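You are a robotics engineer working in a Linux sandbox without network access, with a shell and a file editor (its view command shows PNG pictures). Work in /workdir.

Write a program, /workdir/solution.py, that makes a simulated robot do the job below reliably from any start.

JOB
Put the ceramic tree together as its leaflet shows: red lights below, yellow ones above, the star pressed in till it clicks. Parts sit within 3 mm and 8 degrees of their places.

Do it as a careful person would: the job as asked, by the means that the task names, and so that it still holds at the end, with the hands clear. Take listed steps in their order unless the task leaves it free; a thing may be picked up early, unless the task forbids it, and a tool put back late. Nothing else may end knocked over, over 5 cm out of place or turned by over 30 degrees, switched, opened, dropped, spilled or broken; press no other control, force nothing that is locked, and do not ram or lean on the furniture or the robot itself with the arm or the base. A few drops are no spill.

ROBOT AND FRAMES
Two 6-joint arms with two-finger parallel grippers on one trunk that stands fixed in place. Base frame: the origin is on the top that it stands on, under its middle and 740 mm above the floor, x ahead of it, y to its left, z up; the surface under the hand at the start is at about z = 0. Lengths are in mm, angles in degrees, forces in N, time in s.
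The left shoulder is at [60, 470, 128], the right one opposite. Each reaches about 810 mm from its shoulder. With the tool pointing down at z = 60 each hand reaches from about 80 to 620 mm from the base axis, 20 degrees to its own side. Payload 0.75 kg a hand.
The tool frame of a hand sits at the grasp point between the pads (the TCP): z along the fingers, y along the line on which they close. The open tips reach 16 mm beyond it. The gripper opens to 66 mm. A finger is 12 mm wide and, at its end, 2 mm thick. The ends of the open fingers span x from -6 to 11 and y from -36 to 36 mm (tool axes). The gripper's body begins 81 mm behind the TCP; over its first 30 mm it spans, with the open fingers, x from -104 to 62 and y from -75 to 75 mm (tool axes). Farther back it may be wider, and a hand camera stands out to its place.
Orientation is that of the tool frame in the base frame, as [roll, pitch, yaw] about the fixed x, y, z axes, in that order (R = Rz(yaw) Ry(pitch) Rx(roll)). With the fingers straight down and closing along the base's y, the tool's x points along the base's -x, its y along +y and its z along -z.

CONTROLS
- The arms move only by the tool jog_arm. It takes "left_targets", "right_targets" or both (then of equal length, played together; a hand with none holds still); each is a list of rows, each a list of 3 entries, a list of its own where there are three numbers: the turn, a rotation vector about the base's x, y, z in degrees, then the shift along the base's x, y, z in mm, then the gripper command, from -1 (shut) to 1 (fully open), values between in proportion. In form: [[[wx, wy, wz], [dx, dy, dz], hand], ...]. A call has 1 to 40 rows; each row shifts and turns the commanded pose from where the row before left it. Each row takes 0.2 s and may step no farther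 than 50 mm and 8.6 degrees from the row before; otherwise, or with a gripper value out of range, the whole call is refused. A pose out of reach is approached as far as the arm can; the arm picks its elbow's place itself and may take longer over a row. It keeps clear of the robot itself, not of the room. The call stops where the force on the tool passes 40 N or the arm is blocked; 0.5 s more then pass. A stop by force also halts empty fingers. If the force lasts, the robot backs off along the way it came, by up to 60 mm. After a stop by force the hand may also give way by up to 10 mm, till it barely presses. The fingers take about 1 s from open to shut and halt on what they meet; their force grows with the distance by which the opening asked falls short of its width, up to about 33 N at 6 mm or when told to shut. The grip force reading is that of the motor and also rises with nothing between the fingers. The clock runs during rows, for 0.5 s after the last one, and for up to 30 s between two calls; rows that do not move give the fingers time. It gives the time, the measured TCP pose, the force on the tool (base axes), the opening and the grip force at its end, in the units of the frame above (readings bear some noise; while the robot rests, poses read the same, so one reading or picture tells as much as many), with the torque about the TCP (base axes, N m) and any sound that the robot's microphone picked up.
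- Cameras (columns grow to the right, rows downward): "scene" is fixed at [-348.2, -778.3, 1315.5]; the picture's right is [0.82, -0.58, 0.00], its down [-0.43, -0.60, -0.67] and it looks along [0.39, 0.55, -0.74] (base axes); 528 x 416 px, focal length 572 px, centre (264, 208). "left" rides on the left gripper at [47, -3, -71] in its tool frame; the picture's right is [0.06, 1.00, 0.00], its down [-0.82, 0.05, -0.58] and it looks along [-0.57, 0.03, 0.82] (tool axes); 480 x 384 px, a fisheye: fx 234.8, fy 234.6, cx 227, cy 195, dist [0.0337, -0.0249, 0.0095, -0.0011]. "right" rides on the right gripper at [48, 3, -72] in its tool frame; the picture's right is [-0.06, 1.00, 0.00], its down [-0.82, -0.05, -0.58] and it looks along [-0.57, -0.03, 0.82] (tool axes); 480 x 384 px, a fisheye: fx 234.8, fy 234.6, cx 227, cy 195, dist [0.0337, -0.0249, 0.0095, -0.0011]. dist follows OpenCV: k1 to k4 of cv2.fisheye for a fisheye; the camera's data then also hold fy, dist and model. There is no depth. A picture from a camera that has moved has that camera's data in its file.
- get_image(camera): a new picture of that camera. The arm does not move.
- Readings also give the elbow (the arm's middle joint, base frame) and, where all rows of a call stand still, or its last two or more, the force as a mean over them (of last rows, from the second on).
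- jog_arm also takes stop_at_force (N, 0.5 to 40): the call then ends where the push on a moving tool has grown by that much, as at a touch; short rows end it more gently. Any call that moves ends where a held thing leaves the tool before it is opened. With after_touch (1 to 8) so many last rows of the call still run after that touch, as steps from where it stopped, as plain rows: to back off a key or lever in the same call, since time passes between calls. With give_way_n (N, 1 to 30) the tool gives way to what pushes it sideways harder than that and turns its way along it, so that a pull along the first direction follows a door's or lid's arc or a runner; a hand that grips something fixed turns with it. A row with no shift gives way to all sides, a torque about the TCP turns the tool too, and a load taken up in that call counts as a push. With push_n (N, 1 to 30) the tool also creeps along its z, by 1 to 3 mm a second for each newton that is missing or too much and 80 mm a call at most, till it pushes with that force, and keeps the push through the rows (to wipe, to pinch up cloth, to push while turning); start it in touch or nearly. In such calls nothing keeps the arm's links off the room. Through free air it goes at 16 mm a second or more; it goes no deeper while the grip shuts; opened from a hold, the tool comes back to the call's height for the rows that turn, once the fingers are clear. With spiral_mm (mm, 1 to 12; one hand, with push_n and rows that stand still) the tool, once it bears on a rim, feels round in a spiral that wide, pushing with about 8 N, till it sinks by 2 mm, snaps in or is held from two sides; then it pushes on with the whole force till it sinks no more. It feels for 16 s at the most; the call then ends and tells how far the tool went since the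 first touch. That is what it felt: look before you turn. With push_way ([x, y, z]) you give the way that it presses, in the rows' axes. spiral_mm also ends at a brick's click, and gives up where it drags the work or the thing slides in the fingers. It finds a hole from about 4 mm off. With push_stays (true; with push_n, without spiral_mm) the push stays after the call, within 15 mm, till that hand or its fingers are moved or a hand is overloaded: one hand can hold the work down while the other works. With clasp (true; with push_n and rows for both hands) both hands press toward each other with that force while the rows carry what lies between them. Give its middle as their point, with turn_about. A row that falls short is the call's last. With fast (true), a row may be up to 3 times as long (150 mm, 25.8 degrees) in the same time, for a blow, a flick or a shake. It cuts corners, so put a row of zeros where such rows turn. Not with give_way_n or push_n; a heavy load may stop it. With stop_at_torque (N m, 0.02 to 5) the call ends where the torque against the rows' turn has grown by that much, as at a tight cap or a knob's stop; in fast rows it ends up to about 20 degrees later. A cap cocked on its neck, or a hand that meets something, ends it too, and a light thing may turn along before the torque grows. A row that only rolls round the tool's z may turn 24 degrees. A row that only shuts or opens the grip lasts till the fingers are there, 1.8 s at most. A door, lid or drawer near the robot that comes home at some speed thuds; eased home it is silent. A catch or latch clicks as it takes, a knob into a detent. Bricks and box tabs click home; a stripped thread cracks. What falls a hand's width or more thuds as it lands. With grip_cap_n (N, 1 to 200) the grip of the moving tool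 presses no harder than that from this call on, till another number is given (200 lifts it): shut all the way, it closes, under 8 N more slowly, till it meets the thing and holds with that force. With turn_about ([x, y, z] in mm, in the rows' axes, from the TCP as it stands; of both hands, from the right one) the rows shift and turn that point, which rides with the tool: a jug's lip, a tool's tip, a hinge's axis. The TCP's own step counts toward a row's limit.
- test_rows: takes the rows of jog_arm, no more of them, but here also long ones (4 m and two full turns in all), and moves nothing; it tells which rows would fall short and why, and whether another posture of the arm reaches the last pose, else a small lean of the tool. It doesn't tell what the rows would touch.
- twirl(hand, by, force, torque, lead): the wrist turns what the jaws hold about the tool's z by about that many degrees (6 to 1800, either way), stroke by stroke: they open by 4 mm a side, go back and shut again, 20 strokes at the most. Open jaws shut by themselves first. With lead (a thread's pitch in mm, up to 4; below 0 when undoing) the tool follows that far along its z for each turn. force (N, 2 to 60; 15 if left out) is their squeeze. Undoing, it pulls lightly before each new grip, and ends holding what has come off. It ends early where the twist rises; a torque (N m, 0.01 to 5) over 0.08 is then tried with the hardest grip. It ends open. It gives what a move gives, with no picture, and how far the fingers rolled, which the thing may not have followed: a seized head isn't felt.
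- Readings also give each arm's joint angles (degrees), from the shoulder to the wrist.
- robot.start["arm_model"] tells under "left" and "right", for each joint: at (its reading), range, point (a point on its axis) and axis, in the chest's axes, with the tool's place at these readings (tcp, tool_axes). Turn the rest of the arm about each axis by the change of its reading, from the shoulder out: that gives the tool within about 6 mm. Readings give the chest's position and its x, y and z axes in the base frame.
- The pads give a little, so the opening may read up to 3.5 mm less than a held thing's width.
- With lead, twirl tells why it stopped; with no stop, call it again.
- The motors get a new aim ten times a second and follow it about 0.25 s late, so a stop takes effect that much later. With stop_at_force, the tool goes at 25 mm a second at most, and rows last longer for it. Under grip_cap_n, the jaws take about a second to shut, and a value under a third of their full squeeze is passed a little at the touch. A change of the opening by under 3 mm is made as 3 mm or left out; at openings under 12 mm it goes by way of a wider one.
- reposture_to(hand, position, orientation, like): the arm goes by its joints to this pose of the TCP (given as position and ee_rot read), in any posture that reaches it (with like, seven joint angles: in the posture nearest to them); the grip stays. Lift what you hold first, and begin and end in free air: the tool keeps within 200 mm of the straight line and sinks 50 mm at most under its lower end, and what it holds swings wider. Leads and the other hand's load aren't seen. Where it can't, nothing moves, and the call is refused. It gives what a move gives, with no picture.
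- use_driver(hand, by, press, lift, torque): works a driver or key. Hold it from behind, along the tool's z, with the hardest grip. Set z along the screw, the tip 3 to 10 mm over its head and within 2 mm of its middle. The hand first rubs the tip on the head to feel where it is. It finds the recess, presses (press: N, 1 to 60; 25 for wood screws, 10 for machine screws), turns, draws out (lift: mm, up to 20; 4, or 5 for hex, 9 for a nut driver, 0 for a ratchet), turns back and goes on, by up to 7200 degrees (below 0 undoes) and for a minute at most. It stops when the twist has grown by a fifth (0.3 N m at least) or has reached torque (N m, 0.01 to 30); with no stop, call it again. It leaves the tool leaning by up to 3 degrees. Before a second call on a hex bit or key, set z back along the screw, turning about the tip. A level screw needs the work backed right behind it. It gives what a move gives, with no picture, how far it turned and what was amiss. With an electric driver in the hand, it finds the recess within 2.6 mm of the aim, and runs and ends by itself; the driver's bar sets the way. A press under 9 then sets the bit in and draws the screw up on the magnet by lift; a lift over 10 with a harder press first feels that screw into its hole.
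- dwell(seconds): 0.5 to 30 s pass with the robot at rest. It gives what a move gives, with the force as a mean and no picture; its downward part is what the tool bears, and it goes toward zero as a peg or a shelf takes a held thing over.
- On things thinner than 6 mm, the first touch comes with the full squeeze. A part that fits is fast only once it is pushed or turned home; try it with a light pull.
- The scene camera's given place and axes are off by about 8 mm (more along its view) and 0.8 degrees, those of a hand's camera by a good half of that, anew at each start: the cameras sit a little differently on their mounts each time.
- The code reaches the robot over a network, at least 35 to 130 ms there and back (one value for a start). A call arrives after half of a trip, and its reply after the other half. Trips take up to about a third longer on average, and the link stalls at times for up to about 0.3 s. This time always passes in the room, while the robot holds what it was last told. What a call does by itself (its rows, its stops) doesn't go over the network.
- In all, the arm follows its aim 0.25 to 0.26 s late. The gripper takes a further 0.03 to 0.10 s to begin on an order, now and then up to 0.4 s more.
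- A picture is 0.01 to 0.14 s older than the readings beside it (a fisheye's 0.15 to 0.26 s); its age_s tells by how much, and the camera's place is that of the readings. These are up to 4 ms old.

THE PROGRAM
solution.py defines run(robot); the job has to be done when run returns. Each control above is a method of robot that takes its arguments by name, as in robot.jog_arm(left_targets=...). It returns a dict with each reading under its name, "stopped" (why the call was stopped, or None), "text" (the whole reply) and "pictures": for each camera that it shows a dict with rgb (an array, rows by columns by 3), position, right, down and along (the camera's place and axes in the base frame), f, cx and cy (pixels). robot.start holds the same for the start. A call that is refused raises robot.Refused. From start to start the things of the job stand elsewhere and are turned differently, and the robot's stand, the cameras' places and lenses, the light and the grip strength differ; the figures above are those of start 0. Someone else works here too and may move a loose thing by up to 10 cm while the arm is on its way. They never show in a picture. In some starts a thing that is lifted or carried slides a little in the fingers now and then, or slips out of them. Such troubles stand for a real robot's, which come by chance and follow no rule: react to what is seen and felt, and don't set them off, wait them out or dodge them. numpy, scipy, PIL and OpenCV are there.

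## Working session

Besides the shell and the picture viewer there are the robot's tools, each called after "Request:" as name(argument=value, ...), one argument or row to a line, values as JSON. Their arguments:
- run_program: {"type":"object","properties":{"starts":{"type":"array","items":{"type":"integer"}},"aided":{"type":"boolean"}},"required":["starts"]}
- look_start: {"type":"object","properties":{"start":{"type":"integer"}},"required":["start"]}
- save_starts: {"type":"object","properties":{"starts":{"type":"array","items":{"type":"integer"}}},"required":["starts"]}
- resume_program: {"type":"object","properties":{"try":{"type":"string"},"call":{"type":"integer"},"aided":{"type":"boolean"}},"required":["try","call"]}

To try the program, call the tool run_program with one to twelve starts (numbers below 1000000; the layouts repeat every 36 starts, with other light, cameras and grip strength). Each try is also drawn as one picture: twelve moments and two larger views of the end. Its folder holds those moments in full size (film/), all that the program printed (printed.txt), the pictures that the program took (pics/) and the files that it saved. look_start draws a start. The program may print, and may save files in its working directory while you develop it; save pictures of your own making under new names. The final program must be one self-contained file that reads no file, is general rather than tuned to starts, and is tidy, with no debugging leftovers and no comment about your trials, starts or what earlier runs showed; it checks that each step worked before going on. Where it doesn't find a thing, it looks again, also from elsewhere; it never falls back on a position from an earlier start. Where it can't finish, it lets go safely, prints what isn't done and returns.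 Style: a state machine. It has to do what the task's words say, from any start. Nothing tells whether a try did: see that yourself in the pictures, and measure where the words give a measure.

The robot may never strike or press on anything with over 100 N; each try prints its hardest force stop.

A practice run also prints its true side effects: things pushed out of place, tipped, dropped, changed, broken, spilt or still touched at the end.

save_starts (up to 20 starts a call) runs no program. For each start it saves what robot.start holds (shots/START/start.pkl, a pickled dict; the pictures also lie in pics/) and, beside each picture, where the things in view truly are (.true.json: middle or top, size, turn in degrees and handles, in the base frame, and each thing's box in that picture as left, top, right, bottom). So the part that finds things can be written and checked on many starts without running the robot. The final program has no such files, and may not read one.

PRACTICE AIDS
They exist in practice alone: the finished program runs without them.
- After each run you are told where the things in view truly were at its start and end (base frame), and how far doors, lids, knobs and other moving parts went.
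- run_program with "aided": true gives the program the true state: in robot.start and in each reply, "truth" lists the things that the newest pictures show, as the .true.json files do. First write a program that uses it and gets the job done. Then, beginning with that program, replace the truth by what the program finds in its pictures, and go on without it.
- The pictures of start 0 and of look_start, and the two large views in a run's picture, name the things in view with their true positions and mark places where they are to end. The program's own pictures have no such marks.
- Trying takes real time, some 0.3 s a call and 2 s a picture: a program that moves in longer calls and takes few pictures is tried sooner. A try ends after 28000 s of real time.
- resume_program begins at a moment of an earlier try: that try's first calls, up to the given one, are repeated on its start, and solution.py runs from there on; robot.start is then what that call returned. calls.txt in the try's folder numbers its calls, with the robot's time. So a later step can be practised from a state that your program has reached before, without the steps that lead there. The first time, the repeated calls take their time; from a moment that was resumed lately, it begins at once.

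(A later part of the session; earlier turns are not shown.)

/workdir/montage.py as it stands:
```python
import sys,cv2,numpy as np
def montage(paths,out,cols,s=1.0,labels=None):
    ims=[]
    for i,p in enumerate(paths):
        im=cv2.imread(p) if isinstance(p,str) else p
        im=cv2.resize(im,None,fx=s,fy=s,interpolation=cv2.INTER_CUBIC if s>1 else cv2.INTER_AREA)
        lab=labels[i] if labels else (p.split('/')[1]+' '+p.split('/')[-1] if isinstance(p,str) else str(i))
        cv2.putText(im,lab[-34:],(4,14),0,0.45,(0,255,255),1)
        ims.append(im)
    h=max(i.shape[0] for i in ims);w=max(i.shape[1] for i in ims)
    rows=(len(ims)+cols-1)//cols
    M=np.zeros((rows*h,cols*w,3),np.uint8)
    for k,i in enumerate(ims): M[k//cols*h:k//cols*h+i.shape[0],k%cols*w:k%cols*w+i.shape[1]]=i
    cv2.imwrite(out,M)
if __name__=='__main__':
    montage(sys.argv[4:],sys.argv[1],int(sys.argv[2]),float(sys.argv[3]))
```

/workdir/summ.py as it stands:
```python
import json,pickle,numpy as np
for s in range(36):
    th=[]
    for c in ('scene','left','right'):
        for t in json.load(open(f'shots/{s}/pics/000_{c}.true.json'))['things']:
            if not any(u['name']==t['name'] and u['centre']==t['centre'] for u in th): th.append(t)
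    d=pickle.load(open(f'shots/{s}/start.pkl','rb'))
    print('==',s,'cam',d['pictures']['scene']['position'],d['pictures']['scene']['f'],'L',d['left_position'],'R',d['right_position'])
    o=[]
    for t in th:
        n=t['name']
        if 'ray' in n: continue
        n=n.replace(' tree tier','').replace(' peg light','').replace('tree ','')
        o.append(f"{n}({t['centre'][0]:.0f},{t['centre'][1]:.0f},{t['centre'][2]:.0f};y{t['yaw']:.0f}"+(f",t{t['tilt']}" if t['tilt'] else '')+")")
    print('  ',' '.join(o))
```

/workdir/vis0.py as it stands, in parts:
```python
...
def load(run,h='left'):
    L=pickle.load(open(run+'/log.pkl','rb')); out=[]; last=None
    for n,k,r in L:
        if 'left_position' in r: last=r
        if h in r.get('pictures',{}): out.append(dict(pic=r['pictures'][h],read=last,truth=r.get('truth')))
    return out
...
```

```bash
cd /workdir; python summ.py | head -80; cat geo1.py; cat geo2.py
```

```text
== 0 cam [-348.2 -778.3 1315.5] 571.5 L [364.8, 201.2, 220.3] R [339.6, -94.8, 218.9]
   base(267,178,26;y-175) large(236,376,33;y165) red(445,-100,19;y-40) red(415,118,19;y44) red(453,125,19;y-145) red(360,-64,19;y163) medium(487,23,31;y-89) yellow(198,6,19;y15) yellow(369,158,19;y91) yellow(354,-98,19;y-176) yellow(384,18,19;y27) small(487,228,30;y27) star(223,-173,6;y-113,t94) peg block(290,-25,8;y-90)
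== 1 cam [-21.8  59.2 998. ] 417.7 L [317.5, 271.7, 272.9] R [350.0, -44.3, 219.2]
   base(211,205,26;y-63) large(284,463,33;y115) red(221,39,19;y14) red(222,-32,19;y-149) red(511,194,19;y-45) red(301,-159,19;y-166) medium(436,23,31;y-8) yellow(171,27,19;y-13) yellow(330,134,19;y48) yellow(444,154,19;y66) yellow(368,144,19;y156) small(424,243,30;y-48) star(168,-167,6;y-1,t94) peg block(290,-25,8;y-90)
== 2 cam [ 132.5  315.2 1117.3] 461.9 L [385.8, 400.5, 263.7] R [289.0, -3.1, 218.0]
   base(314,270,26;y-89) large(449,541,33;y-18) red(382,115,19;y107) red(209,-141,19;y-157) red(203,231,19;y-174) medium(499,149,31;y-91) yellow(375,-3,19;y147) yellow(213,-47,19;y173) yellow(299,385,19;y-10) yellow(214,81,19;y46) small(476,329,30;y-76) star(486,15,6;y-49,t94) peg block(290,25,8;y-90)
== 3 cam [ -94.6  199.2 1020.2] 548.3 L [369.9, 192.8, 219.8] R [320.5, -147.8, 220.1]
   base(241,137,26;y-95) large(298,428,33;y170) red(272,32,19;y-42) red(163,-93,19;y-92) red(442,-228,19;y-78) red(356,135,19;y-20) medium(435,-100,31;y14) yellow(214,-97,19;y35) yellow(411,33,19;y76) yellow(348,184,19;y94) yellow(213,42,19;y-49) small(463,230,30;y172) star(185,-167,6;y-116,t94) peg block(290,-125,8;y-90)
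== 4 cam [ -96.4  211.2 1003.8] 494.8 L [350.6, 226.6, 220.5] R [344.6, -74.1, 218.9]
   base(191,209,26;y-17) large(274,418,33;y-86) red(393,131,19;y60) red(333,104,19;y-134) red(173,15,19;y135) red(489,92,19;y118) medium(377,4,31;y-103) yellow(487,223,19;y-156) yellow(115,-19,19;y-90) yellow(328,-193,19;y-14) yellow(325,-129,19;y-70) small(378,228,30;y-20) star(439,-151,6;y-4,t94) peg block(240,-75,8;y-90) leaflet(624,130,133;y-90)
== 5 cam [-160.4  158.6 1368.3] 571.5 L [297.6, 190.5, 291.5] R [333.2, -116.1, 218.9]
   base(236,128,26;y-80) large(260,372,33;y83) red(375,58,19;y177) red(110,99,19;y-173) red(223,-7,19;y-120) medium(329,-155,31;y-98) yellow(280,29,19;y-81) yellow(119,7,19;y-107) yellow(432,-47,19;y-21) yellow(316,-8,19;y155) small(390,202,30;y-73) star(377,0,6;y97,t94) peg block(190,-125,8;y-90)
== 6 cam [  19.8  191.5 1186.4] 446.1 L [324.4, 496.5, 337.3] R [395.5, -469.9, 202.9]
   base(270,264,26;y175) large(280,537,33;y-79) red(336,138,19;y106) red(155,146,19;y-142) red(324,15,19;y-110) red(457,16,19;y152) medium(434,115,31;y-102) yellow(104,115,19;y-98) yellow(129,315,19;y-142) yellow(336,-67,19;y69) small(450,400,30;y85) star(30,99,6;y116,t94) clock back(315,-480,28;y-90) clock leaflet(624,-510,133;y-90)
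== 7 cam [ -43.8  107.4 1023.9] 492.0 L [336.2, 248.5, 262.6] R [350.9, -39.1, 220.2]
   base(203,213,26;y-131) large(258,484,33;y126) red(352,-211,19;y28) red(522,69,19;y-16) red(130,24,19;y-44) red(197,-224,19;y140) medium(460,-54,31;y-61) yellow(469,131,19;y-94) yellow(401,134,19;y-1) yellow(324,89,19;y122) yellow(185,38,19;y89) small(477,276,30;y-170) star(341,149,6;y95,t94) peg block(290,-75,8;y-90)
== 8 cam [ -40.9  312.  1391.8] 571.5 L [320.0, 150.2, 274.3] R [338.3, -99.3, 218.4]
   base(380,145,26;y-86) large(396,434,33;y-166) red(542,137,19;y-81) red(218,-112,19;y-124) red(181,-36,19;y132) red(387,-154,19;y86) medium(431,-17,31;y178) yellow(213,191,19;y15) yellow(221,-191,19;y65) yellow(212,105,19;y-166) yellow(502,87,19;y-26) small(507,225,30;y-99) star(483,-156,6;y3,t94) peg block(290,-75,8;y-90)
== 9 cam [  90.3 -111.  1065.1] 377.2 L [337.6, 100.4, 218.6] R [317.2, -154.1, 220.0]
   base(335,100,26;y-90) large(238,376,33;y73) red(490,156,19;y-43) red(159,-149,19;y-137) red(456,129,19;y14) red(153,-57,19;y8) medium(451,-148,31;y58) yellow(474,45,19;y-15) yellow(246,103,19;y86) yellow(213,41,19;y-87) small(490,252,30;y127) star(340,-15,6;y99,t94) peg block(290,-125,8;y-90)
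== 10 cam [ -49.3   35.8 1368. ] 571.5 L [332.4, 315.0, 313.1] R [347.1, -64.1, 218.0]
   base(291,136,26;y-94) large(365,350,33;y88) red(149,66,19;y-47) red(140,215,19;y73) red(342,34,19;y-149) red(185,94,19;y158) medium(391,-62,31;y-89) yellow(91,9,19;y-19) yellow(125,3,19;y143) yellow(171,197,19;y-175) yellow(434,77,19;y53) small(430,157,30;y-62) star(349,-195,6;y-141,t94) peg block(240,-75,8;y-90)
== 11 cam [ 153.9  277.2 1023.3] 471.2 L [295.1, 296.8, 336.7] R [289.2, -1.3, 217.9]
   base(286,254,26;y-90) large(267,445,33;y166) red(378,130,19;y18) red(500,212,19;y-164) red(198,151,19;y-34) red(444,-4,19;y-171) medium(468,107,31;y-92) yellow(502,-57,19;y10) yellow(492,3,19;y74) yellow(217,-38,19;y40) yellow(217,94,19;y-153) small(471,390,30;y-45) star(386,-80,6;y89,t94) peg block(290,25,8;y-90)
== 12 cam [  95.4 -213.7 1116.4] 476.4 L [313.9, 277.1, 313.7] R [395.5, -469.3, 203.4]
   base(320,245,26;y-89) large(236,443,33;y5) red(171,187,19;y-95) red(470,248,19;y174) red(260,142,19;y143) red(463,-65,19;y152) medium(466,71,31;y-104) yellow(464,203,19;y24) yellow(146,99,19;y-1) yellow(338,-170,19;y-178) yellow(385,-132,19;y-162) small(457,319,30;y77) star(152,2,6;y127,t94) clock back(365,-530,28;y-90)
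== 13 cam [  71.4 -100.2  997. ] 507.1 L [269.2, 230.2, 322.3] R [288.9, 6.6, 217.1]
   base(301,250,26;y-96) large(351,490,33;y69) red(181,-25,19;y-29) red(171,222,19;y-156) red(393,-93,19;y-32) red(407,157,19;y19) medium(464,3,31;y6) yellow(491,303,19;y37) yellow(358,-17,19;y-137) yellow(452,-109,19;y141) yellow(329,-202,19;y9) small(440,238,30;y-176) star(127,76,6;y85,t94) peg block(290,-25,8;y-90)
== 14 cam [  56.6   44.7 1016.2] 398.7 L [288.2, 11.8, 219.0] R [322.0, -267.0, 270.4]
   base(210,74,26;y-105) large(197,263,33;y-91) red(340,-135,19;y-27) red(109,-107,19;y60) red(322,45,19;y5) red(342,10,19;y159) medium(444,-101,31;y-164) yellow(344,118,19;y-78) yellow(504,85,19;y-145) yellow(175,-75,19;y-158) yellow(431,153,19;y-163) small(353,199,30;y-88) star(298,-271,6;y150,t94) peg block(290,-125,8;y-90)
== 15 cam [-108.   188.7 1161.2] 520.9 L [280.0, 380.5, 330.0] R [395.5, -469.9, 203.0]
   base(190,296,26;y54) large(267,540,33;y155) red(356,308,19;y112) red(108,72,19;y178) red(373,270,19;y14) red(66,63,19;y-26) medium(488,68,31;y-76) yellow(280,171,19;y-9) yellow(447,237,19;y89) yellow(217,-33,19;y-174) yellow(306,211,19;y-47) small(467,429,30;y-77) star(372,88,6;y164,t94) clock back(365,-480,28;y-90) clock leaflet(674,-510,133;y-90)
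== 16 cam [ -57.  -149.  1117.9] 411.5 L [389.3, 429.0, 254.7] R [395.6, -469.0, 203.5]
   base(231,168,26;y-87) large(256,488,33;y-50) red(363,-27,19;y-154) red(378,270,19;y-56) red(303,295,19;y23) red(284,-155,19;y-112) medium(469,129,31;y-43) yellow(328,109,19;y-38) yellow(298,326,19;y-95) yellow(444,0,19;y64) small(505,461,30;y-109) star(368,-107,6;y-69,t94) clock back(365,-530,28;y-90)
== 17 cam [  68.2    2.1 1156.9] 407.0 L [349.7, 419.9, 275.1] R [395.5, -469.9, 203.5]
   base(222,298,26;y-101) large(293,536,33;y0) red(362,159,19;y-177) medium(460,87,31;y166) yellow(352,5,19;y142) yellow(355,111,19;y102) yellow(458,-62,19;y-47) small(488,420,30;y-157) star(350,218,6;y151,t94) clock back(365,-480,28;y-90) clock leaflet(674,-510,133;y-90) clock dial(445,-715,7;y-115)
== 18 cam [  15.9   87.1 1207.3] 395.5 L [319.9, 413.8, 308.3] R [394.5, -469.2, 203.4]
   base(245,282,26;y126) large(244,608,33;y-82) red(186,60,19;y-132) red(423,332,19;y-68) red(499,4,19;y53) medium(453,132,31;y13) yellow(379,407,19;y-151) yellow(390,-20,19;y102) yellow(374,273,19;y-178) small(475,417,30;y-76) star(170,134,6;y-95,t94) clock back(365,-430,28;y-90) clock dial(445,-665,7;y-115) clock leaflet(674,-460,133;y-90)
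== 19 cam [ -77.6   66.  1089. ] 420.9 L [365.8, 200.4, 220.2] R [337.0, -102.1, 219.1]
   base(439,193,26;y4) large(358,445,33;y122) red(494,-234,19;y-62) red(176,-141,19;y-121) red(333,-276,19;y-24) medium(428,-24,31;y-90) yellow(154,0,19;y-108) yellow(184,-182,19;y-131) yellow(451,-169,19;y150) yellow(550,-30,19;y-75) small(232,226,30;y-93) star(283,42,6;y150,t94) peg block(285,-111,8;y-89)
== 20 cam [ -13.2   -5.5 1252.2] 469.6 L [320.7, 407.5, 289.6] R [395.4, -469.7, 203.3]
   base(296,383,26;y105) large(183,657,33;y33) red(411,324,19;y115) red(111,252,19;y35) red(186,394,19;y44) red(275,-43,19;y-106) medium(404,159,31;y-20) yellow(468,440,19;y-50) yellow(202,255,19;y52) yellow(384,38,19;y15) small(433,528,30;y-72) star(319,-17,6;y126,t94) clock back(315,-380,28;y-90) clock dial(395,-615,7;y-115) clock leaflet(624,-410,133;y-90) leaflet(624,330,133;y-90)
== 21 cam [ -86.2   22.8 1018.6] 441.7 L [360.8, 209.1, 220.5] R [330.5, -122.5, 247.7]
   base(176,136,26;y-47) large(290,369,33;y-103) red(371,193,19;y-44) red(314,149,19;y172) red(426,158,19;y-170) red(432,-172,19;y169) medium(429,7,31;y3) yellow(326,100,19;y-154) yellow(363,-127,19;y98) yellow(202,-228,19;y49) yellow(475,133,19;y-60) small(496,250,30;y126) star(214,-84,6;y-85,t94) peg block(290,-75,8;y-90)
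== 22 cam [-302.9  128.4 1359.1] 571.5 L [285.6, 209.1, 319.4] R [345.7, -70.5, 219.6]
   base(262,144,26;y84) large(269,416,33;y118) red(143,169,19;y-136) red(219,257,19;y100) red(272,41,19;y145) red(172,25,19;y-81) medium(369,-161,31;y-25) yellow(218,-123,25;y85) yellow(141,94,19;y-144) yellow(236,-267,19;y101) small(393,146,30;y-78) star(336,-37,6;y91,t94) peg block(199,-131,8;y-90) leaflet(574,80,133;y-90)
== 23 cam [ 125.7  -35.  1091. ] 371.2 L [325.8, 134.8, 260.9] R [329.8, -125.1, 257.6]
   base(351,133,26;y-78) large(272,329,33;y176) red(482,116,19;y-131) red(129,-225,19;y84) red(213,186,19;y-27) red(361,-2,19;y-97) medium(471,-90,31;y34) yellow(498,-250,19;y-47) yellow(489,154,19;y79) yellow(93,-39,19;y-120) yellow(146,91,19;y-20) small(489,282,30;y-126) star(223,115,6;y132,t94) peg block(290,-125,8;y-90)
== 24 cam [ -45.8 -102.5 1007.6] 368.9 L [340.7, 241.9, 250.8] R [346.8, -67.1, 218.9]
   base(313,174,26;y-114) large(372,428,33;y21) red(433,89,19;y-2) red(155,86,19;y-177) red(390,-168,19;y-79) red(387,-234,19;y51) medium(455,-42,31;y-33) yellow(496,129,19;y-5) yellow(162,6,19;y-131) yellow(185,64,19;y61) small(489,233,30;y24) star(108,24,6;y-18,t94) peg block(290,-125,8;y-90)
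== 25 cam [  90.1  159.  1064.5] 547.8 L [390.4, 310.5, 219.1] R [351.9, -32.9, 217.7]
   base(262,217,26;y-100) large(308,564,33;y97) red(190,387,19;y-90) red(335,19,19;y-21) red(318,-52,19;y114) red(407,-7,19;y124) medium(433,100,31;y101) yellow(303,76,19;y-78) yellow(101,-48,19;y44) yellow(370,239,19;y22) yellow(261,-102,19;y167) small(454,347,30;y174) star(128,-132,6;y141,t94) peg block(240,25,8;y-90) leaflet(624,230,133;y-90)
== 26 cam [-235.4  191.7 1307.6] 571.5 L [357.2, 216.0, 219.7] R [344.8, -72.4, 218.1]
   base(346,71,26;y-86) large(266,359,33;y-14) red(209,-66,19;y126) red(191,163,19;y6) red(199,11,19;y-1) red(268,-258,19;y-75) medium(440,-146,31;y-162) yellow(384,191,19;y88) yellow(435,172,19;y-179) yellow(265,187,19;y160) yellow(497,111,19;y-159) small(459,268,30;y-154) star(136,58,6;y71,t94) peg block(290,-125,8;y-90) leaflet(669,27,133;y-89)
== 27 cam [ 170.1   18.2 1030.4] 471.6 L [320.8, 147.4, 244.4] R [275.3, -87.9, 273.8]
   base(198,113,26;y-145) large(232,330,33;y167) red(282,-244,19;y152) red(451,139,19;y148) red(151,-30,19;y133) red(354,160,19;y-96) medium(469,-92,31;y23) yellow(542,131,19;y-62) yellow(85,-85,19;y35) yellow(441,17,19;y-150) yellow(337,36,19;y-55) small(505,299,30;y113) star(374,-60,6;y-115,t94) peg block(299,-102,8;y-90) leaflet(671,66,133;y-90)
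== 28 cam [  -6.5 -287.8  853.5] 510.4 L [315.0, 158.9, 241.9] R [337.8, -102.1, 219.4]
   base(319,193,26;y103) large(395,459,33;y-86) red(229,-104,19;y-20) red(361,-160,19;y14) red(366,-218,19;y67) red(445,-21,19;y-57) medium(486,80,31;y80) yellow(106,-73,19;y69) yellow(197,233,19;y-40) yellow(281,54,19;y83) yellow(503,-24,19;y-134) small(471,292,30;y59) star(386,-34,6;y-14,t94) peg block(290,-75,8;y-90)
== 29 cam [ -55.6  360.4 1044.9] 565.8 L [345.5, 318.6, 304.3] R [286.1, -34.4, 218.8]
   base(266,290,26;y80) large(402,575,33;y-49) red(193,-6,19;y-176) red(519,185,19;y132) red(141,115,19;y6) red(208,58,19;y-26) medium(465,74,31;y-159) yellow(463,224,19;y-128) yellow(268,153,19;y34) yellow(320,162,19;y69) yellow(387,-32,19;y56) small(417,349,30;y-15) star(443,-99,6;y145,t94) peg block(290,25,8;y-90)
== 30 cam [ 127.9  184.9 1057.2] 474.6 L [321.6, 145.0, 220.1] R [316.2, -155.9, 263.3]
   base(236,205,26;y-133) large(311,472,33;y-150) red(157,24,19;y-21) red(408,-94,19;y15) red(161,73,19;y-155) red(336,25,19;y15) medium(438,40,31;y-109) yellow(379,187,19;y111) yellow(266,87,19;y-151) yellow(410,-136,19;y-172) yellow(501,202,19;y-33) small(488,281,30;y-29) star(187,-183,6;y-17,t94) peg block(290,-25,8;y-90)
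== 31 cam [  82.8  167.3 1233.6] 451.1 L [300.3, 377.6, 246.1] R [395.4, -470.4, 203.0]
   base(377,267,26;y-85) large(245,630,33;y-9) red(211,61,19;y155) red(205,6,19;y75) red(228,220,19;y111) red(552,282,19;y87) medium(434,55,31;y-113) yellow(236,301,19;y-38) yellow(504,320,19;y100) yellow(514,198,19;y-22) yellow(184,363,19;y-141) small(422,480,30;y124) star(143,231,6;y-117,t94) clock back(365,-430,28;y-90) clock dial(445,-665,7;y-115) clock leaflet(674,-460,133;y-90)
== 32 cam [  95.8  133.7 1078.7] 562.7 L [399.3, 326.2, 261.3] R [349.8, -50.6, 218.8]
   base(263,136,26;y25) large(312,468,33;y100) red(257,-207,19;y51) red(373,135,19;y171) red(164,-163,19;y-175) red(85,100,19;y-99) medium(386,-47,31;y75) yellow(473,181,19;y-33) yellow(437,136,19;y-1) yellow(331,316,19;y167) yellow(456,70,19;y102) small(452,258,30;y-68) star(77,-195,6;y73,t94) peg block(240,-75,8;y-90)
== 33 cam [  25.1   -7.  1033.2] 373.8 L [348.3, 230.8, 220.8] R [341.5, -86.6, 219.2]
   base(393,201,26;y78) large(167,258,33;y110) red(380,96,19;y54) red(134,-138,19;y114) red(274,1,6;y-5,t89) red(352,-179,19;y31) medium(377,-18,31;y8) yellow(166,18,19;y20) yellow(284,121,19;y-160) yellow(304,-133,19;y-35) small(355,359,30;y-65) star(448,-133,6;y-102,t94) peg block(234,-122,8;y-95) leaflet(599,154,133;y-90)
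== 34 cam [ -48.9  -39.8 1380.5] 571.5 L [331.4, 120.1, 218.8] R [324.0, -139.3, 219.4]
   base(340,114,26;y-90) large(264,347,33;y9) red(186,112,19;y-84) red(221,93,19;y-133) red(567,-184,19;y-163) medium(452,-102,31;y-89) yellow(177,-204,19;y75) yellow(462,137,19;y121) yellow(465,-263,19;y52) yellow(361,-202,6;y91,t89) small(495,287,30;y56) star(124,-13,6;y-95,t94) peg block(290,-125,8;y-90)
== 35 cam [ -35.3 -231.9 1303.5] 571.5 L [335.9, 248.2, 220.8] R [334.1, -112.0, 218.3]
   base(297,126,26;y-101) large(264,351,33;y56) red(252,8,19;y-87) red(399,141,19;y-33) red(414,41,19;y67) red(427,-229,19;y-93) medium(464,-110,31;y89) yellow(379,-263,19;y-37) yellow(166,-212,19;y94) yellow(446,177,19;y104) yellow(166,-136,19;y-156) small(464,268,30;y153) star(351,-133,6;y134,t94) peg block(290,-125,8;y-90)
from vis0 import *
from montage import montage
from scipy.optimize import least_squares
np.set_printoptions(precision=2,suppress=True,linewidth=200)
def holes(p):
    g=p['rgb'].min(2).astype(np.float32); out=[]
    best=np.zeros_like(g)
    for r in (2.5,3.2,4,5,6.2):
        ring=np.min([cv2.warpAffine(cv2.GaussianBlur(g,(0,0),.7),np.float32([[1,0,r*1.3*np.cos(a)],[0,1,r*1.3*np.sin(a)]]),g.shape[::-1]) for a in np.arange(12)*np.pi/6],0)
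        best=np.maximum(best,ring-cv2.GaussianBlur(g,(0,0),1))
    m=(best>35)&(best==cv2.dilate(best,np.ones((9,9))))
    for y,x in zip(*np.nonzero(m)):
        if min(x,y)<5 or x>474 or y>378: continue
        w=g[y-5:y+6,x-5:x+6]; th=g[y,x]+best[y,x]*.8
        n,lab=cv2.connectedComponents((w<th).astype(np.uint8),connectivity=4)
        ww=(lab==lab[5,5])*(th-w); yy,xx=np.mgrid[-5:6,-5:6]
        out.append([x+(ww*xx).sum()/ww.sum(),y+(ww*yy).sum()/ww.sum()])
    return np.array(out)
def sample(img,uv): 
    sh=uv.shape[:-1]; u=uv.reshape(-1,uv.shape[-2],2).astype(np.float32)
    return cv2.remap(img,u[...,0],u[...,1],cv2.INTER_LINEAR).reshape(sh+img.shape[2:])
if __name__=='__main__':
  V=load('runs/006_start25'); res={}
  for name,idx,c,yaw,Rs,Zs,ph in (('large',range(8,19),(308,564),97,76,30,0),('medium',range(19,29),(433,100),101,48,30,45)):
    O=T(rz(np.radians(yaw)),(*c,0)); a=np.radians(ph+np.arange(4)*90); S=np.c_[Rs*np.cos(a),Rs*np.sin(a),[Zs]*4]
    Ms=[]
    for i in idx:
        p=V[i]['pic']; H=holes(p); M0=inv(campose(p))@O; u=proj(p,ap(M0,S))
        d=np.linalg.norm(u[:,None]-H[None],axis=2); ok=d.min(1)<16; j=d.argmin(1)
        if ok.sum()<4: print(i,'few',ok); continue
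        f=lambda v:(proj(p,ap(M0@ex(v),S))-H[j])[ok].ravel()
        r=least_squares(f,np.zeros(6),x_scale=[1,1,1,.01,.01,.01]); print(name,i,lgd(ex(r.x)),np.abs(r.fun).max()); Ms.append((i,M0@ex(r.x)))
    res[name]=Ms
    n=12 if name=='large' else 10; ims=[]
    for f in (0,.25,.5):
        zz,rr=np.mgrid[70:-5:-.25,10:95:.25]; acc=[]
        for i,M in Ms:
            for k in range(n):
                a=(k+f)*2*np.pi/n; P=np.stack([rr*np.cos(a),rr*np.sin(a),zz],-1)
                acc.append(sample(V[i]['pic']['rgb'].min(2).astype(np.float32),proj(V[i]['pic'],ap(M,P))))
        im=np.percentile(acc,25,axis=0); im=cv2.cvtColor(np.clip(im*1.4,0,255).astype(np.uint8),cv2.COLOR_GRAY2BGR)
        im[0::40,::4]=(0,0,255); im[::4,0::40]=(0,0,255); ims.append(im)
    montage(ims,f'tmp/{name}.png',3,1.9)
  pickle.dump(res,open('tmp/poses.pkl','wb'))
  cv2.imwrite('tmp/a.png',np.vstack([cv2.imread('tmp/large.png'),cv2.imread('tmp/medium.png')]))
from geo1 import *
from scipy.sparse import lil_matrix
F=np.array([0,.125,.25,.375,.5])
def rim(n,ph,par,f):
    # par: r at 5 knots, z tip, z valley ; f: position in periods
    g=np.abs((f+.5)%1-.5); r=np.interp(g,F,par[:5]); s=(r-par[4])/(par[0]-par[4]); z=par[6]+(par[5]-par[6])*s
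    a=2*np.pi*(f+ph)/n
    return np.stack([r*np.cos(a),r*np.sin(a),z],-1)
def mk(rt,rv,z): return [rt,rv+(rt-rv)*.6,rv+(rt-rv)*.28,rv+(rt-rv)*.07,rv,z-.5,z+.5]
FS=np.array([.08,.2,.33,.5,.67,.8,.92])
def visible(P,cam,n,phs,pars,top,sock):
    d=cam-P; d/=np.linalg.norm(d,axis=1,keepdims=True)
    Q=P[:,None]+d[:,None]*np.arange(4,70,2.)[None,:,None]
    r=np.hypot(Q[...,0],Q[...,1]); a=np.arctan2(Q[...,1],Q[...,0]); z=Q[...,2]; hid=np.zeros(r.shape,bool)
    for k in range(3):
        g=np.abs((a*n/2/np.pi-phs[k]+.5)%1-.5); rr=np.interp(g,F,pars[k][:5])+2.5; z0=pars[k][5]-2
        z1,r1=(pars[k+1][5]+2,pars[k+1][4]*.8) if k<2 else top[:2]
        t=np.clip((z-z0-4)/(z1-z0-4),0,1)
        own=(np.abs(P[:,2]-pars[k][5])<5)[:,None]
        hid|=(z>z0)&(z<z1)&(r<rr*(1-t)+r1*t-own*4)
    hid|=(z<top[2])&(z>top[0]-1)&(r<top[3])
    for s in sock: hid|=(z<s[2]+1)&(np.hypot(Q[...,0]-s[0],Q[...,1]-s[1])<9)
    return ~hid.any(1)
def ridge(p,M,P,P2,rng):
    u=proj(p,ap(M,P)); t=proj(p,ap(M,P2))-u; t/=np.linalg.norm(t,axis=1,keepdims=True)+1e-9; nn=np.c_[-t[:,1],t[:,0]]
    g=p['rgb'][...,2].astype(np.float32); s=np.arange(-rng-6,rng+6.01,.5)
    pr=np.mean([sample(g,u[:,None]+t[:,None]*o+nn[:,None]*s[None,:,None]) for o in (-.7,0,.7)],0)
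    sg=np.clip(1.2*p['f']/np.linalg.norm(ap(M,P),axis=1).mean(),1,2.2)*2
    from scipy.ndimage import gaussian_filter1d as gf
    d2=-gf(pr,sg,axis=1,order=2)*sg*sg
    sc=d2*np.exp(-(s/rng/1.5)**2); sc[:,np.abs(s)>rng]=-9
    j=sc.argmax(1).clip(1,len(s)-2); i=np.arange(len(j)); a,b,c=d2[i,j-1],d2[i,j],d2[i,j+1]
    ok=(b>8)&(b>=a)&(b>=c)&(u[:,0]>3)&(u[:,0]<476)&(u[:,1]>3)&(u[:,1]<380)
    off=s[j]+.25*(a-c)/np.minimum(a-2*b+c,-1e-6)
    fm=sample(cv2.dilate(fing,np.ones((9,9))),u[None])[0]>0.1
    return u+nn*off[:,None],nn,ok&~fm
V=load('runs/006_start25')
fing=(np.percentile([v['pic']['rgb'].max(2) for v in V[8:]],85,axis=0)<75).astype(np.float32)
cfg={'large':dict(idx=range(8,19),c=(308,564),yaw=97,n=12,phs=[0,.5,0],pars=[mk(88,78,2),mk(68,59,20),mk(47.5,42,37)],S=[76,26],sp=0,top=(52,24,67,24)),
'medium':dict(idx=range(19,29),c=(433,100),yaw=101,n=12,phs=[.5,0,.5],pars=[mk(62,55.5,2),mk(46,40,20),mk(34,31,36)],S=[50,26],sp=45,top=(48,22,63,24)),
'small':dict(idx=range(29,40),c=(454,347),yaw=174,n=8,phs=[0,.5,0],pars=[mk(36,32,2),mk(29,25,19),mk(20,18,35)],S=[0,60],sp=0,top=(47,10,61,11))}
if __name__=='__main__':
  import sys
  out={}
  for name,c in cfg.items():
    O=T(rz(np.radians(c['yaw'])),(*c['c'],0)); n=c['n']; idx=list(c['idx'])
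    def socks(S):
        if name=='small': return np.array([[0,0,S[1]]])
        a=np.radians(c['sp']+np.arange(4)*90); return np.c_[S[0]*np.cos(a),S[0]*np.sin(a),[S[1]]*4]
    Ms=[];Hs=[]
    for i in idx:
        p=V[i]['pic']; M0=inv(campose(p))@O@ex(np.array([0,0,0,0,0,-.038])); S=socks(c['S'])
        if name=='small':
            u=proj(p,ap(M0,S))[0]; g=cv2.GaussianBlur(p['rgb'][...,1].astype(np.float32),(0,0),1.2); x,y=u.astype(int)
            w=g[y-16:y+10,x-12:x+12]; yy,xx=np.unravel_index(w.argmin(),w.shape); x,y=x-12+xx,y-16+yy
            w=g[y-6:y+7,x-6:x+7]; ww=np.clip((w.min()+np.median(w))/2-w,0,None); yy,xx=np.mgrid[-6:7,-6:7]; H=np.array([[x+(ww*xx).sum()/ww.sum(),y+(ww*yy).sum()/ww.sum()]])
        else: H=holes(p)
        u=proj(p,ap(M0,S)); d=np.linalg.norm(u[:,None]-H[None],axis=2); ok=d.min(1)<(16 if name!='small' else 30); H=H[d.argmin(1)]
        if i==22: ok[d.argmin(1)==np.bincount(d.argmin(1)).argmax()]&=np.bincount(d.argmin(1)).max()<2; ok&=d.min(1)<11
        r=least_squares(lambda v:np.r_[(proj(p,ap(M0@ex(v),S))-H)[ok].ravel(),v[3:]*30,v[:3]*.05],np.zeros(6),x_scale=[1,1,1,.01,.01,.01]); Ms.append(M0@ex(r.x)); Hs.append((H,ok))
    pars=np.array(c['pars'],float); S=np.array(c['S'],float)
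    f=(np.arange(n)[:,None]+FS).ravel()
    for it,rng in enumerate((5,4,3,3,2,2)):
        ms=[]
        for i,M in zip(idx,Ms):
            m=[]
            for k in range(3):
                P=rim(n,c['phs'][k],pars[k],f); u,nn,ok=ridge(V[i]['pic'],M,P,rim(n,c['phs'][k],pars[k],f+.01),rng)
                n1=ok.sum()
                ok&=visible(P,inv(M)[:3,3],n,c['phs'],pars,c['top'],socks(S) if name!='small' else [])
                m.append((u[ok],nn[ok],f[ok]))
                if it==0 and i==idx[1]: print(k,n1,ok.sum())
            ms.append(m)
        def fun(x):
            pp=x[:21].reshape(3,7); SS=x[21:23]; r=[]
            for j,(i,M) in enumerate(zip(idx,Ms)):
                M=M@ex(x[23+6*j:29+6*j]); p=V[i]['pic']
                for k in range(3):
                    u,nn,ff=ms[j][k]; r.append(((proj(p,ap(M,rim(n,c['phs'][k],pp[k],ff)))-u)*nn).sum(1))
                r.append(2*(proj(p,ap(M,socks(SS)))-Hs[j][0])[Hs[j][1]].ravel())
            r.append(((pp-np.array(c['pars']))*.3).ravel())
            r.append([(pp[0,0]-{'large':88,'medium':62,'small':36}[name])*10,(pp[0,5]-2)*10,SS[0]*(name=='small')])
            return np.concatenate(r)
        r=least_squares(fun,np.r_[pars.ravel(),S,np.zeros(6*len(idx))],loss='soft_l1',f_scale=.6,x_scale='jac',max_nfev=12)
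        pars=r.x[:21].reshape(3,7); S=r.x[21:23]; Ms=[M@ex(r.x[23+6*j:29+6*j]) for j,M in enumerate(Ms)]
    print(name,len(r.fun),np.median(np.abs(r.fun)),'\n',pars,S)
    ims=[]
    for j,(i,M) in enumerate(zip(idx,Ms)):
        print(i,lgd(inv(O)@campose(V[i]['pic'])@M))
        if j in (1,3,5):
            im=canvas(V[i]['pic'],3)
            for k in range(3): dots(im,proj(V[i]['pic'],ap(M,rim(n,c['phs'][k],pars[k],ms[j][k][2]))),r=1.5)
            dots(im,proj(V[i]['pic'],ap(M,socks(S))),r=1.5); ims.append(im[:620,370:1030])
    montage(ims,f'tmp/{name}.png',3,1); out[name]=(pars,S,dict(zip(idx,Ms)))
  pickle.dump(out,open('tmp/geo.pkl','wb'))
  cv2.imwrite('tmp/a.png',np.vstack([cv2.imread(f'tmp/{n}.png') for n in cfg]))
```

```bash
cd /workdir; cat fing1.py; cat cal1.py; cat montage.py; ls runs/*; cat shots/25/pics/000_scene.true.json | head -60
```

```text
from geo1 import *
from scipy.ndimage import gaussian_filter1d as gf
from scipy.sparse import lil_matrix
V=load('runs/006_start25')
def nominal(d,h): return inv(T(*rd(d,h)[::-1]))@campose(d['pictures'][h])
S=[pickle.load(open(f'shots/{s}/start.pkl','rb')) for s in range(36)]
TC={h:ex(np.mean([lg(nominal(d,h)) for d in S],0)) for h in ('left','right')}
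for h in TC: print(h,lgd(TC[h]),np.std([lgd(nominal(d,h)) for d in S],0))
# segments: left-finger px, right-finger px in 4x crop of picture 1
SEG=[((608,185),(1187,210),(410,810),(1345,850)),((604,100),(1200,130),(611,165),(1186,195)),((590,98),(1212,127),(120,266),(1665,337)),
     ((395,349),(1380,385),(285,452),(1502,507)),((265,461),(1520,514),(130,463),(1650,526)),((105,535),(1668,598),(212,672),(1548,725))]
p=V[1]['pic']; C0=ex(np.r_[1.4,1,-5.8,0,0,0])@TC['left']
def px(u): return np.array([(u[0]+.5)/4-.5,(u[1]+480+.5)/4-.5])
def tri(a,b):
    f=lambda P:np.r_[proj(p,ap(inv(C0),P*[1,-1,1]-[0,33,0]))-px(a),proj(p,ap(inv(C0),P+[0,33,0]))-px(b),0]
    g=lambda P,y:np.r_[f(P),(P[1]-y(P))*3]
    return least_squares(g,[0,0,0.],args=(lambda P:max(0,(16-P[2]))*.04,)).x
E=np.array([[tri(s[0],s[1]),tri(s[2],s[3])] for s in SEG])
d=ray(p,px(SEG[2][3])); d=C0[:3,:3]@d; o=C0[:3,3]; t=(-25-o[2])/d[2]; E[2,1]=o+d*t-[0,33,0]
print(E)
NS=[14,4,12,4,5,6]; SG=np.array([1,1,-1,1,1,1])
def pts(E,op,dt=0):
    P=np.concatenate([e[0]+(e[1]-e[0])*(np.linspace(0,1,n)[:,None]+dt) for e,n in zip(E,NS)])+[0,op/2,0]
    return np.r_[P,P*[1,-1,1]]
sid=np.r_[np.repeat(np.arange(6),NS),np.repeat(np.arange(6),NS)]
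def edges(p,M,P,P2,rng,sign=None):
    u=proj(p,ap(M,P)); t=proj(p,ap(M,P2))-u; t/=np.linalg.norm(t,axis=1,keepdims=True)+1e-9; nn=np.c_[-t[:,1],t[:,0]]
    if sign is not None: nn=nn*sign[:,None]
    g=p['rgb'][...,0].astype(np.float32); s=np.arange(-rng-6,rng+6.01,.5)
    pr=np.mean([sample(g,u[:,None]+t[:,None]*o+nn[:,None]*s[None,:,None]) for o in (-1,0,1)],0)
    d=gf(pr,2,axis=1,order=1)*2
    if sign is None: return np.sign(d[:,len(s)//2-4:len(s)//2+5].sum(1))
    sc=d/(np.roll(pr,5,axis=1)+25); sc[:,np.abs(s)>rng]=-9
    j=sc.argmax(1); i=np.arange(len(j))
    for _ in range(3): j=(j+(d[i,j+1]>d[i,j])-(d[i,j-1]>d[i,j])).clip(2,len(s)-3)
    a,b,c=d[i,j-1],d[i,j],d[i,j+1]
    ok=(b>10)&(b>=a)&(b>=c)&(u[:,0]>8)&(u[:,0]<472)&(u[:,1]>3)&(u[:,1]<380)&(pr[i,(j-6).clip(0)]<80)
    return u+nn*(s[j]+.25*(a-c)/np.minimum(a-2*b+c,-1e-6))[:,None],nn,ok
sign=edges(p,inv(C0),pts(E,66),pts(E,66,.01),2); 
for k in range(6):
    for half in (slice(0,45),slice(45,90)):
        m=np.zeros(90,bool); m[half]=True; m&=sid==k; sign[m]=np.sign(sign[m].sum())
print(sign[::3])
cams=[('left',[(V[i]['pic'],V[i]['read']['left_opening']) for i in (1,2,3,4,5,9,20,30,41)])]+[(h,[(d['pictures'][h],d[h+'_opening'])]) for d in S for h in ('left','right')]
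X=np.zeros((len(cams),6)); X[0,:3]=(1.4,1,-5.8)
def cam(h,x): return inv(T(p=x[:3])@TC[h]@ex(np.r_[0,0,0,np.radians(x[3:])]))
def meas(h,vs,x,rng):
    o=[]
    for p,op in vs:
        u,nn,ok=edges(p,cam(h,x),pts(E,op),pts(E,op,.01),rng,sign)
        if op<60: ok&=sid<3
        o.append((u,nn,ok))
    return o
def res(h,vs,m,x,E): return np.concatenate([((proj(p,ap(cam(h,x),pts(E,op)))-u)*nn).sum(1)[ok] for (p,op),(u,nn,ok) in zip(vs,m)]+[x/[4,4,6,.5,.5,.5]*.25])
for c,(h,vs) in enumerate(cams):
    for rng in (30,20,12,6,3) if c else (4,):
        m=meas(h,vs,X[c],rng); X[c]=least_squares(lambda x:np.r_[res(h,vs,m,x,E),x[3:]*3],X[c],loss='soft_l1',f_scale=rng/8).x
for it in range(4):
    ms=[meas(h,vs,X[c],4 if it<2 else 2) for c,(h,vs) in enumerate(cams)]; E0=E.copy()
    tan=E[:,1]-E[:,0]; tan/=np.linalg.norm(tan,axis=1,keepdims=True)
    def fun(x):
        EE=x[:36].reshape(6,2,3)
        return np.concatenate([(((EE-E0)*tan[:,None]).sum(2)).ravel(),(EE-E0).ravel()*.02]+[res(h,vs,ms[c],x[36+6*c:42+6*c],EE) for c,(h,vs) in enumerate(cams)])
    x0=np.r_[E.ravel(),X.ravel()]; ln=[48]+[len(res(h,vs,ms[c],X[c],E)) for c,(h,vs) in enumerate(cams)]; cs=np.r_[0,np.cumsum(ln)]
    sp=lil_matrix((cs[-1],len(x0))); sp[:,:36]=1
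    for c in range(len(cams)): sp[cs[c+1]:cs[c+2],36+6*c:42+6*c]=1
    from scipy.optimize._numdiff import approx_derivative
    x=x0
    for _ in range(3):
        J=approx_derivative(fun,x,method='2-point',abs_step=1e-4,sparsity=sp).toarray(); f=fun(x); w=1/np.sqrt(1+(f/.4)**2)
        x=x-np.linalg.solve((J.T*w**2)@J,J.T@(f*w*w))
    E=x[:36].reshape(6,2,3); X=x[36:].reshape(-1,6); print(it,np.median(np.abs(fun(x))))
print(E); print(X[0],X[51],'\nleft',X[1::2].mean(0),X[1::2].std(0),'\nright',X[2::2].mean(0),X[2::2].std(0))
print(np.array([np.sqrt(np.mean(res(h,vs,ms[c],X[c],E)**2)) for c,(h,vs) in enumerate(cams)]),ln)
print(np.abs(X).max(0))
pickle.dump((E,X,TC,sign),open('tmp/fing.pkl','wb'))
ims=[]
for c,k in ((0,0),(0,2),(0,4),(1,0),(2,0),(63,0)):
    h,vs=cams[c]; p,op=vs[k]; im=canvas(p,2); dots(im,proj(p,ap(cam(h,X[c]),pts(E,op))),2,r=1.5); ims.append(im[240:])
montage(ims,'tmp/a.png',2,1)
from geo1 import *
import kin
kin.P0['Z']=128.3
V=load('runs/006_start25'); out=pickle.load(open('tmp/geo.pkl','rb'))
pos={'large':(308,564,97),'medium':(433,100,101),'small':(454,347,174)}
h='left'
TC=np.mean([lg(inv(T(*rd(v['read'],h)[::-1]))@campose(v['pic'])) for v in V],0); TC=ex(TC); print(lgd(TC))
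D=[]
for k,(n,(pars,S,Ms)) in enumerate(out.items()):
    for i,M in Ms.items():
        X=campose(V[i]['pic'])@inv(TC); q=ik(h,X[:3,3],X[:3,:3],q6(V[i]['read'],h)); D.append((k,n,i,q,M))
def grav(q):
    a=np.radians(q); p,R=fk(h,q); 
    J=jac(h,q); return J[2]*57.3/400  # moment arm of the tcp
def fun(x,mode,show=False):
    r=[]
    for k,n,i,q,M in D:
        dq=x[:6]+(x[12:18]*grav(q) if mode>0 else 0)
        if mode>1: dq=dq+x[39:45]*(q-qm)/100
        p,R=fk(h,q+dq); C=ex(np.r_[x[33:36],np.radians(x[36:39])])@T(R,p)@ex(np.r_[x[6:9],np.radians(x[9:12])])@TC
        o=x[18+5*k:23+5*k]; Ms=M.copy(); Ms[:3,3]*=1+o[4]/100
        O=T(rz(np.radians(pos[n][2]+o[3])),(pos[n][0]+o[0],pos[n][1]+o[1],o[2]))
        e=lgd(inv(O)@C@Ms); r.append(e/[.3,.3,.4,.2,.2,.1])
        if show: print(n,i,q,e)
    pr=np.r_[[3]*6,[5]*3,[.5]*3,[3]*6,[.3,.3,20,.3,10]*3,[.01]*6,[3]*6]
    return np.r_[np.concatenate(r),x/pr]
qm=np.mean([d[3] for d in D],0)
for mode in (0,1,2):
    r=least_squares(fun,np.zeros(45),args=(mode,)); x=r.x
    print(mode,r.cost,'\ndq',x[:6],'cam',x[6:12],'\nsag',x[12:18],'gain',x[39:45],'\n',x[18:33].reshape(3,5))
    if mode==1: fun(x,mode,True)
import sys,cv2,numpy as np
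def montage(paths,out,cols,s=1.0,labels=None):
    ims=[]
    for i,p in enumerate(paths):
        im=cv2.imread(p) if isinstance(p,str) else p
        im=cv2.resize(im,None,fx=s,fy=s,interpolation=cv2.INTER_CUBIC if s>1 else cv2.INTER_AREA)
        lab=labels[i] if labels else (p.split('/')[1]+' '+p.split('/')[-1] if isinstance(p,str) else str(i))
        cv2.putText(im,lab[-34:],(4,14),0,0.45,(0,255,255),1)
        ims.append(im)
    h=max(i.shape[0] for i in ims);w=max(i.shape[1] for i in ims)
    rows=(len(ims)+cols-1)//cols
    M=np.zeros((rows*h,cols*w,3),np.uint8)
    for k,i in enumerate(ims): M[k//cols*h:k//cols*h+i.shape[0],k%cols*w:k%cols*w+i.shape[1]]=i
    cv2.imwrite(out,M)
if __name__=='__main__':
    montage(sys.argv[4:],sys.argv[1],int(sys.argv[2]),float(sys.argv[3]))
runs/002_start1:
pics

runs/004_start0:
calls.txt
film
film.png
log.pkl
pics
printed.txt
solution.py

runs/005_start0:
calls.txt
film
film.png
log.pkl
pics
printed.txt
solution.py

runs/006_start25:
calls.txt
film
film.png
log.pkl
pics
printed.txt
solution.py

runs/007_start25:
calls.txt
film
film.png
pics
printed.txt
rec.pkl
solution.py
{"time_s": 0.0, "things": [{"name": "tree base", "centre": [262.0, 217.0, 26.0], "size": [131.0, 131.0, 51.0], "yaw": -100.0, "tilt": 0, "foot_top_z": [0.0, 51.0], "box": [222, 200, 291, 268]}, {"name": "large tree tier", "centre": [308.0, 564.0, 33.0], "size": [178.0, 178.0, 65.0], "yaw": 97.0, "tilt": 0, "foot_top_z": [0.0, 65.0], "box": [47, 126, 140, 213]}, {"name": "red peg light", "centre": [190.0, 387.0, 19.0], "size": [12.0, 12.0, 38.0], "yaw": -90.0, "tilt": 0, "foot_top_z": [0.0, 38.0], "box": [157, 244, 164, 251]}, {"name": "red peg light", "centre": [335.0, 19.0, 19.0], "size": [12.0, 12.0, 38.0], "yaw": -21.0, "tilt": 0, "foot_top_z": [0.0, 38.0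], "box": [361, 217, 369, 225]}, {"name": "red peg light", "centre": [318.0, -52.0, 19.0], "size": [12.0, 12.0, 38.0], "yaw": 114.0, "tilt": 0, "foot_top_z": [0.0, 38.0], "box": [395, 234, 403, 242]}, {"name": "red peg light", "centre": [407.0, -7.0, 19.0], "size": [12.0, 12.0, 38.0], "yaw": 124.0, "tilt": 0, "foot_top_z": [0.0, 38.0]}, {"name": "medium tree tier", "centre": [433.0, 100.0, 31.0], "size": [126.0, 126.0, 61.0], "yaw": 101.0, "tilt": 0, "foot_top_z": [0.0, 61.0], "box": [300, 134, 367, 198]}, {"name": "yellow peg light", "centre": [303.0, 76.0, 19.0], "size": [12.0, 12.0, 38.0], "yaw": -78.0, "tilt": 0, "foot_top_z": [0.0, 38.0], "box": [328, 226, 336, 233]}, {"name": "yellow peg light", "centre": [101.0, -48.0, 19.0], "size": [12.0, 12.0, 38.0], "yaw": 44.0, "tilt": 0, "foot_top_z": [0.0, 38.0], "box": [370, 347, 379, 354]}, {"name": "yellow peg light", "centre": [370.0, 239.0, 19.0], "size": [12.0, 12.0, 38.0], "yaw": 22.0, "tilt": 0, "foot_top_z": [0.0, 38.0], "box": [255, 173, 262, 181]}, {"name": "yellow peg light", "centre": [261.0, -102.0, 19.0], "size": [12.0, 12.0, 38.0], "yaw": 167.0, "tilt": 0, "foot_top_z": [0.0, 38.0], "box": [415, 270, 423, 277]}, {"name": "small tree tier", "centre": [454.0, 347.0, 30.0], "size": [74.0, 74.0, 60.0], "yaw": 174.0, "tilt": 0, "foot_top_z": [0.0, 60.0], "box": [198, 115, 237, 147]}, {"name": "star", "centre": [128.0, -132.0, 6.0], "size": [44.0, 14.0, 57.0], "yaw": 141.0, "tilt": 94, "foot_top_z": [-3.0, 15.0], "box": [407, 335, 432, 360]}, {"name": "peg block", "centre": [240.0, 25.0, 8.0], "size": [200.0, 72.0, 16.0], "yaw": -90.0, "tilt": 0, "foot_top_z": [0.0, 16.0], "box": [295, 237, 406, 299]}, {"name": "tree leaflet", "centre": [624.0, 230.0, 133.0], "size": [420.0, 193.0, 265.0], "yaw": -90.0, "tilt": 0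, "foot_top_z": [0.0, 265.0], "box": [184, 0, 430, 132]}, {"name": "long brown ray", "centre": [329.0, -216.0, 14.0], "size": [132.0, 27.0, 8.0], "yaw": 90.0, "tilt": 0, "foot_top_z": [10.0, 18.0], "box": [449, 242, 518, 265]}]}
```

View /workdir/shots/25/pics/000_scene.png

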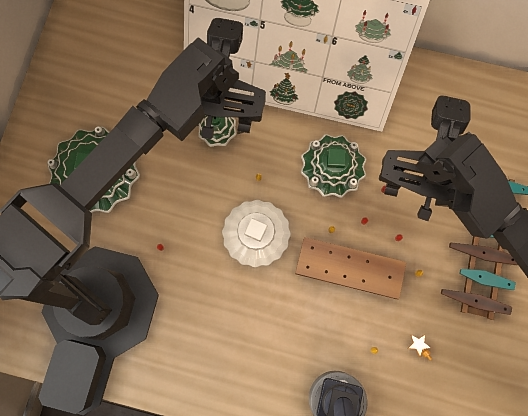

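```bash
cd /workdir; ls runs/006_start25/pics | head -70 | tr '\n' ' '; ls runs/004_start0/pics | tr '\n' ' '; python - <<'E'
from vis0 import *
from montage import montage
V=load('runs/006_start25')
ims=[np.ascontiguousarray(V[i]['pic']['rgb'][...,::-1]) for i in (9,12,20,24,30,34,41,44,48)]
montage(ims,'tmp/a.png',3,1.0)
E
cat runs/006_start25/solution.py | tail -40
```

```text
000_left.json 000_left.png 000_right.json 000_right.png 000_scene.json 000_scene.png 003_left.json 003_left.png 006_left.json 006_left.png 008_left.json 008_left.png 010_left.json 010_left.png 013_left.json 013_left.png 015_left.json 015_left.png 018_left.json 018_left.png 021_left.json 021_left.png 024_left.json 024_left.png 026_left.json 026_left.png 029_left.json 029_left.png 031_left.json 031_left.png 034_left.json 034_left.png 036_left.json 036_left.png 039_left.json 039_left.png 041_left.json 041_left.png 043_left.json 043_left.png 046_left.json 046_left.png 050_left.json 050_left.png 052_left.json 052_left.png 054_left.json 054_left.png 057_left.json 057_left.png 059_left.json 059_left.png 062_left.json 062_left.png 064_left.json 064_left.png 067_left.json 067_left.png 069_left.json 069_left.png 071_left.json 071_left.png 075_left.json 075_left.png 077_left.json 077_left.png 080_left.json 080_left.png 082_left.json 082_left.png 000_left.json 000_left.png 000_right.json 000_right.png 000_scene.json 000_scene.png 002_left.json 002_left.png 004_left.json 004_left.png 007_left.json 007_left.png 010_left.json 010_left.png 012_left.json 012_left.png 016_left.json 016_left.png 018_left.json 018_left.png 024_left.json 024_left.png 029_left.json 029_left.png 034_left.json 034_left.png 039_left.json 039_left.png 042_right.json 042_right.png         s.r=robot; s.last=robot.start; s.g={'left':1.,'right':1.};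 s.log=[('start',{},robot.start)]
        s.cmd={h:s.pose(h) for h in s.g}
    def pose(s,h):
        return np.array(s.last[h+'_position']),Rot.from_euler('xyz',s.last[h+'_ee_rot'],degrees=True).as_matrix()
    def call(s,name,**k):
        r=getattr(s.r,name)(**k)
        if 'left_position' in r: s.last=r
        s.log.append((name,k,r))
        return r
    def rel(s,h,d=(0,0,0),w=(0,0,0),g=None,step=30,hold=0,**k):
        d=np.array(d,float);w=np.array(w,float)
        if g is not None: s.g[h]=g
        n=int(max(1,np.ceil(np.linalg.norm(d)/step),np.ceil(np.linalg.norm(w)/7)))
        rows=[[list(w/n),list(d/n),s.g[h]]]*n+[[[0,0,0],[0,0,0],s.g[h]]]*hold
        s.cmd[h]=(s.cmd[h][0]+d,Rot.from_rotvec(w,degrees=True).as_matrix()@s.cmd[h][1])
        return s.call('jog_arm',**{h+'_targets':rows},**k)
    def go(s,h,p,R=None,hold=2,**k):
        p0,R0=s.cmd[h]
        w=np.zeros(3) if R is None else Rot.from_matrix(R@R0.T).as_rotvec(degrees=True)
        r=s.rel(h,np.array(p)-p0,w,hold=hold,**k)
        p1,R1=s.pose(h)
        if np.linalg.norm(p1-p)>15 or r['stopped']: print('go',h,np.round(p,1),'->',p1,r['stopped'],r['text'][:200])
        return r
    def pic(s,c):
        return s.call('get_image',camera=c)
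    def save(s): pickle.dump(s.log,open('log.pkl','wb'))
    def find(s,n): return [t for t in s.r.start['truth'] if n in t['name']]
def run(robot):
    x=X(robot); h='left'
    x.rel('right',(0,-250,0))
    for g in (1,.5,0,-.5,-.8,-1,1):
        x.rel(h,g=g,hold=6); x.pic(h)
    for n in ('large','medium','small','base'):
        c=np.array(x.find(n)[0]['centre'])
        x.go(h,[c[0],c[1],200],DOWN)
        for yaw,tilt,z,back in ((0,0,190,0),(0,0,115,0),(-70,0,115,0),(-70,25,110,-20),(-140,0,115,0),(-140,25,110,-20),(-70,0,190,0),(0,25,110,-20),(40,25,110,-20),(40,0,115,0),(0,0,200,0)):
            if n=='medium' and tilt and yaw<-100: continue
            R=Rz(yaw)@Ry(-tilt)@DOWN
            x.go(h,np.r_[c[:2],z]+Rz(yaw)@[back,0,0],R); x.pic(h)
    x.save()
```

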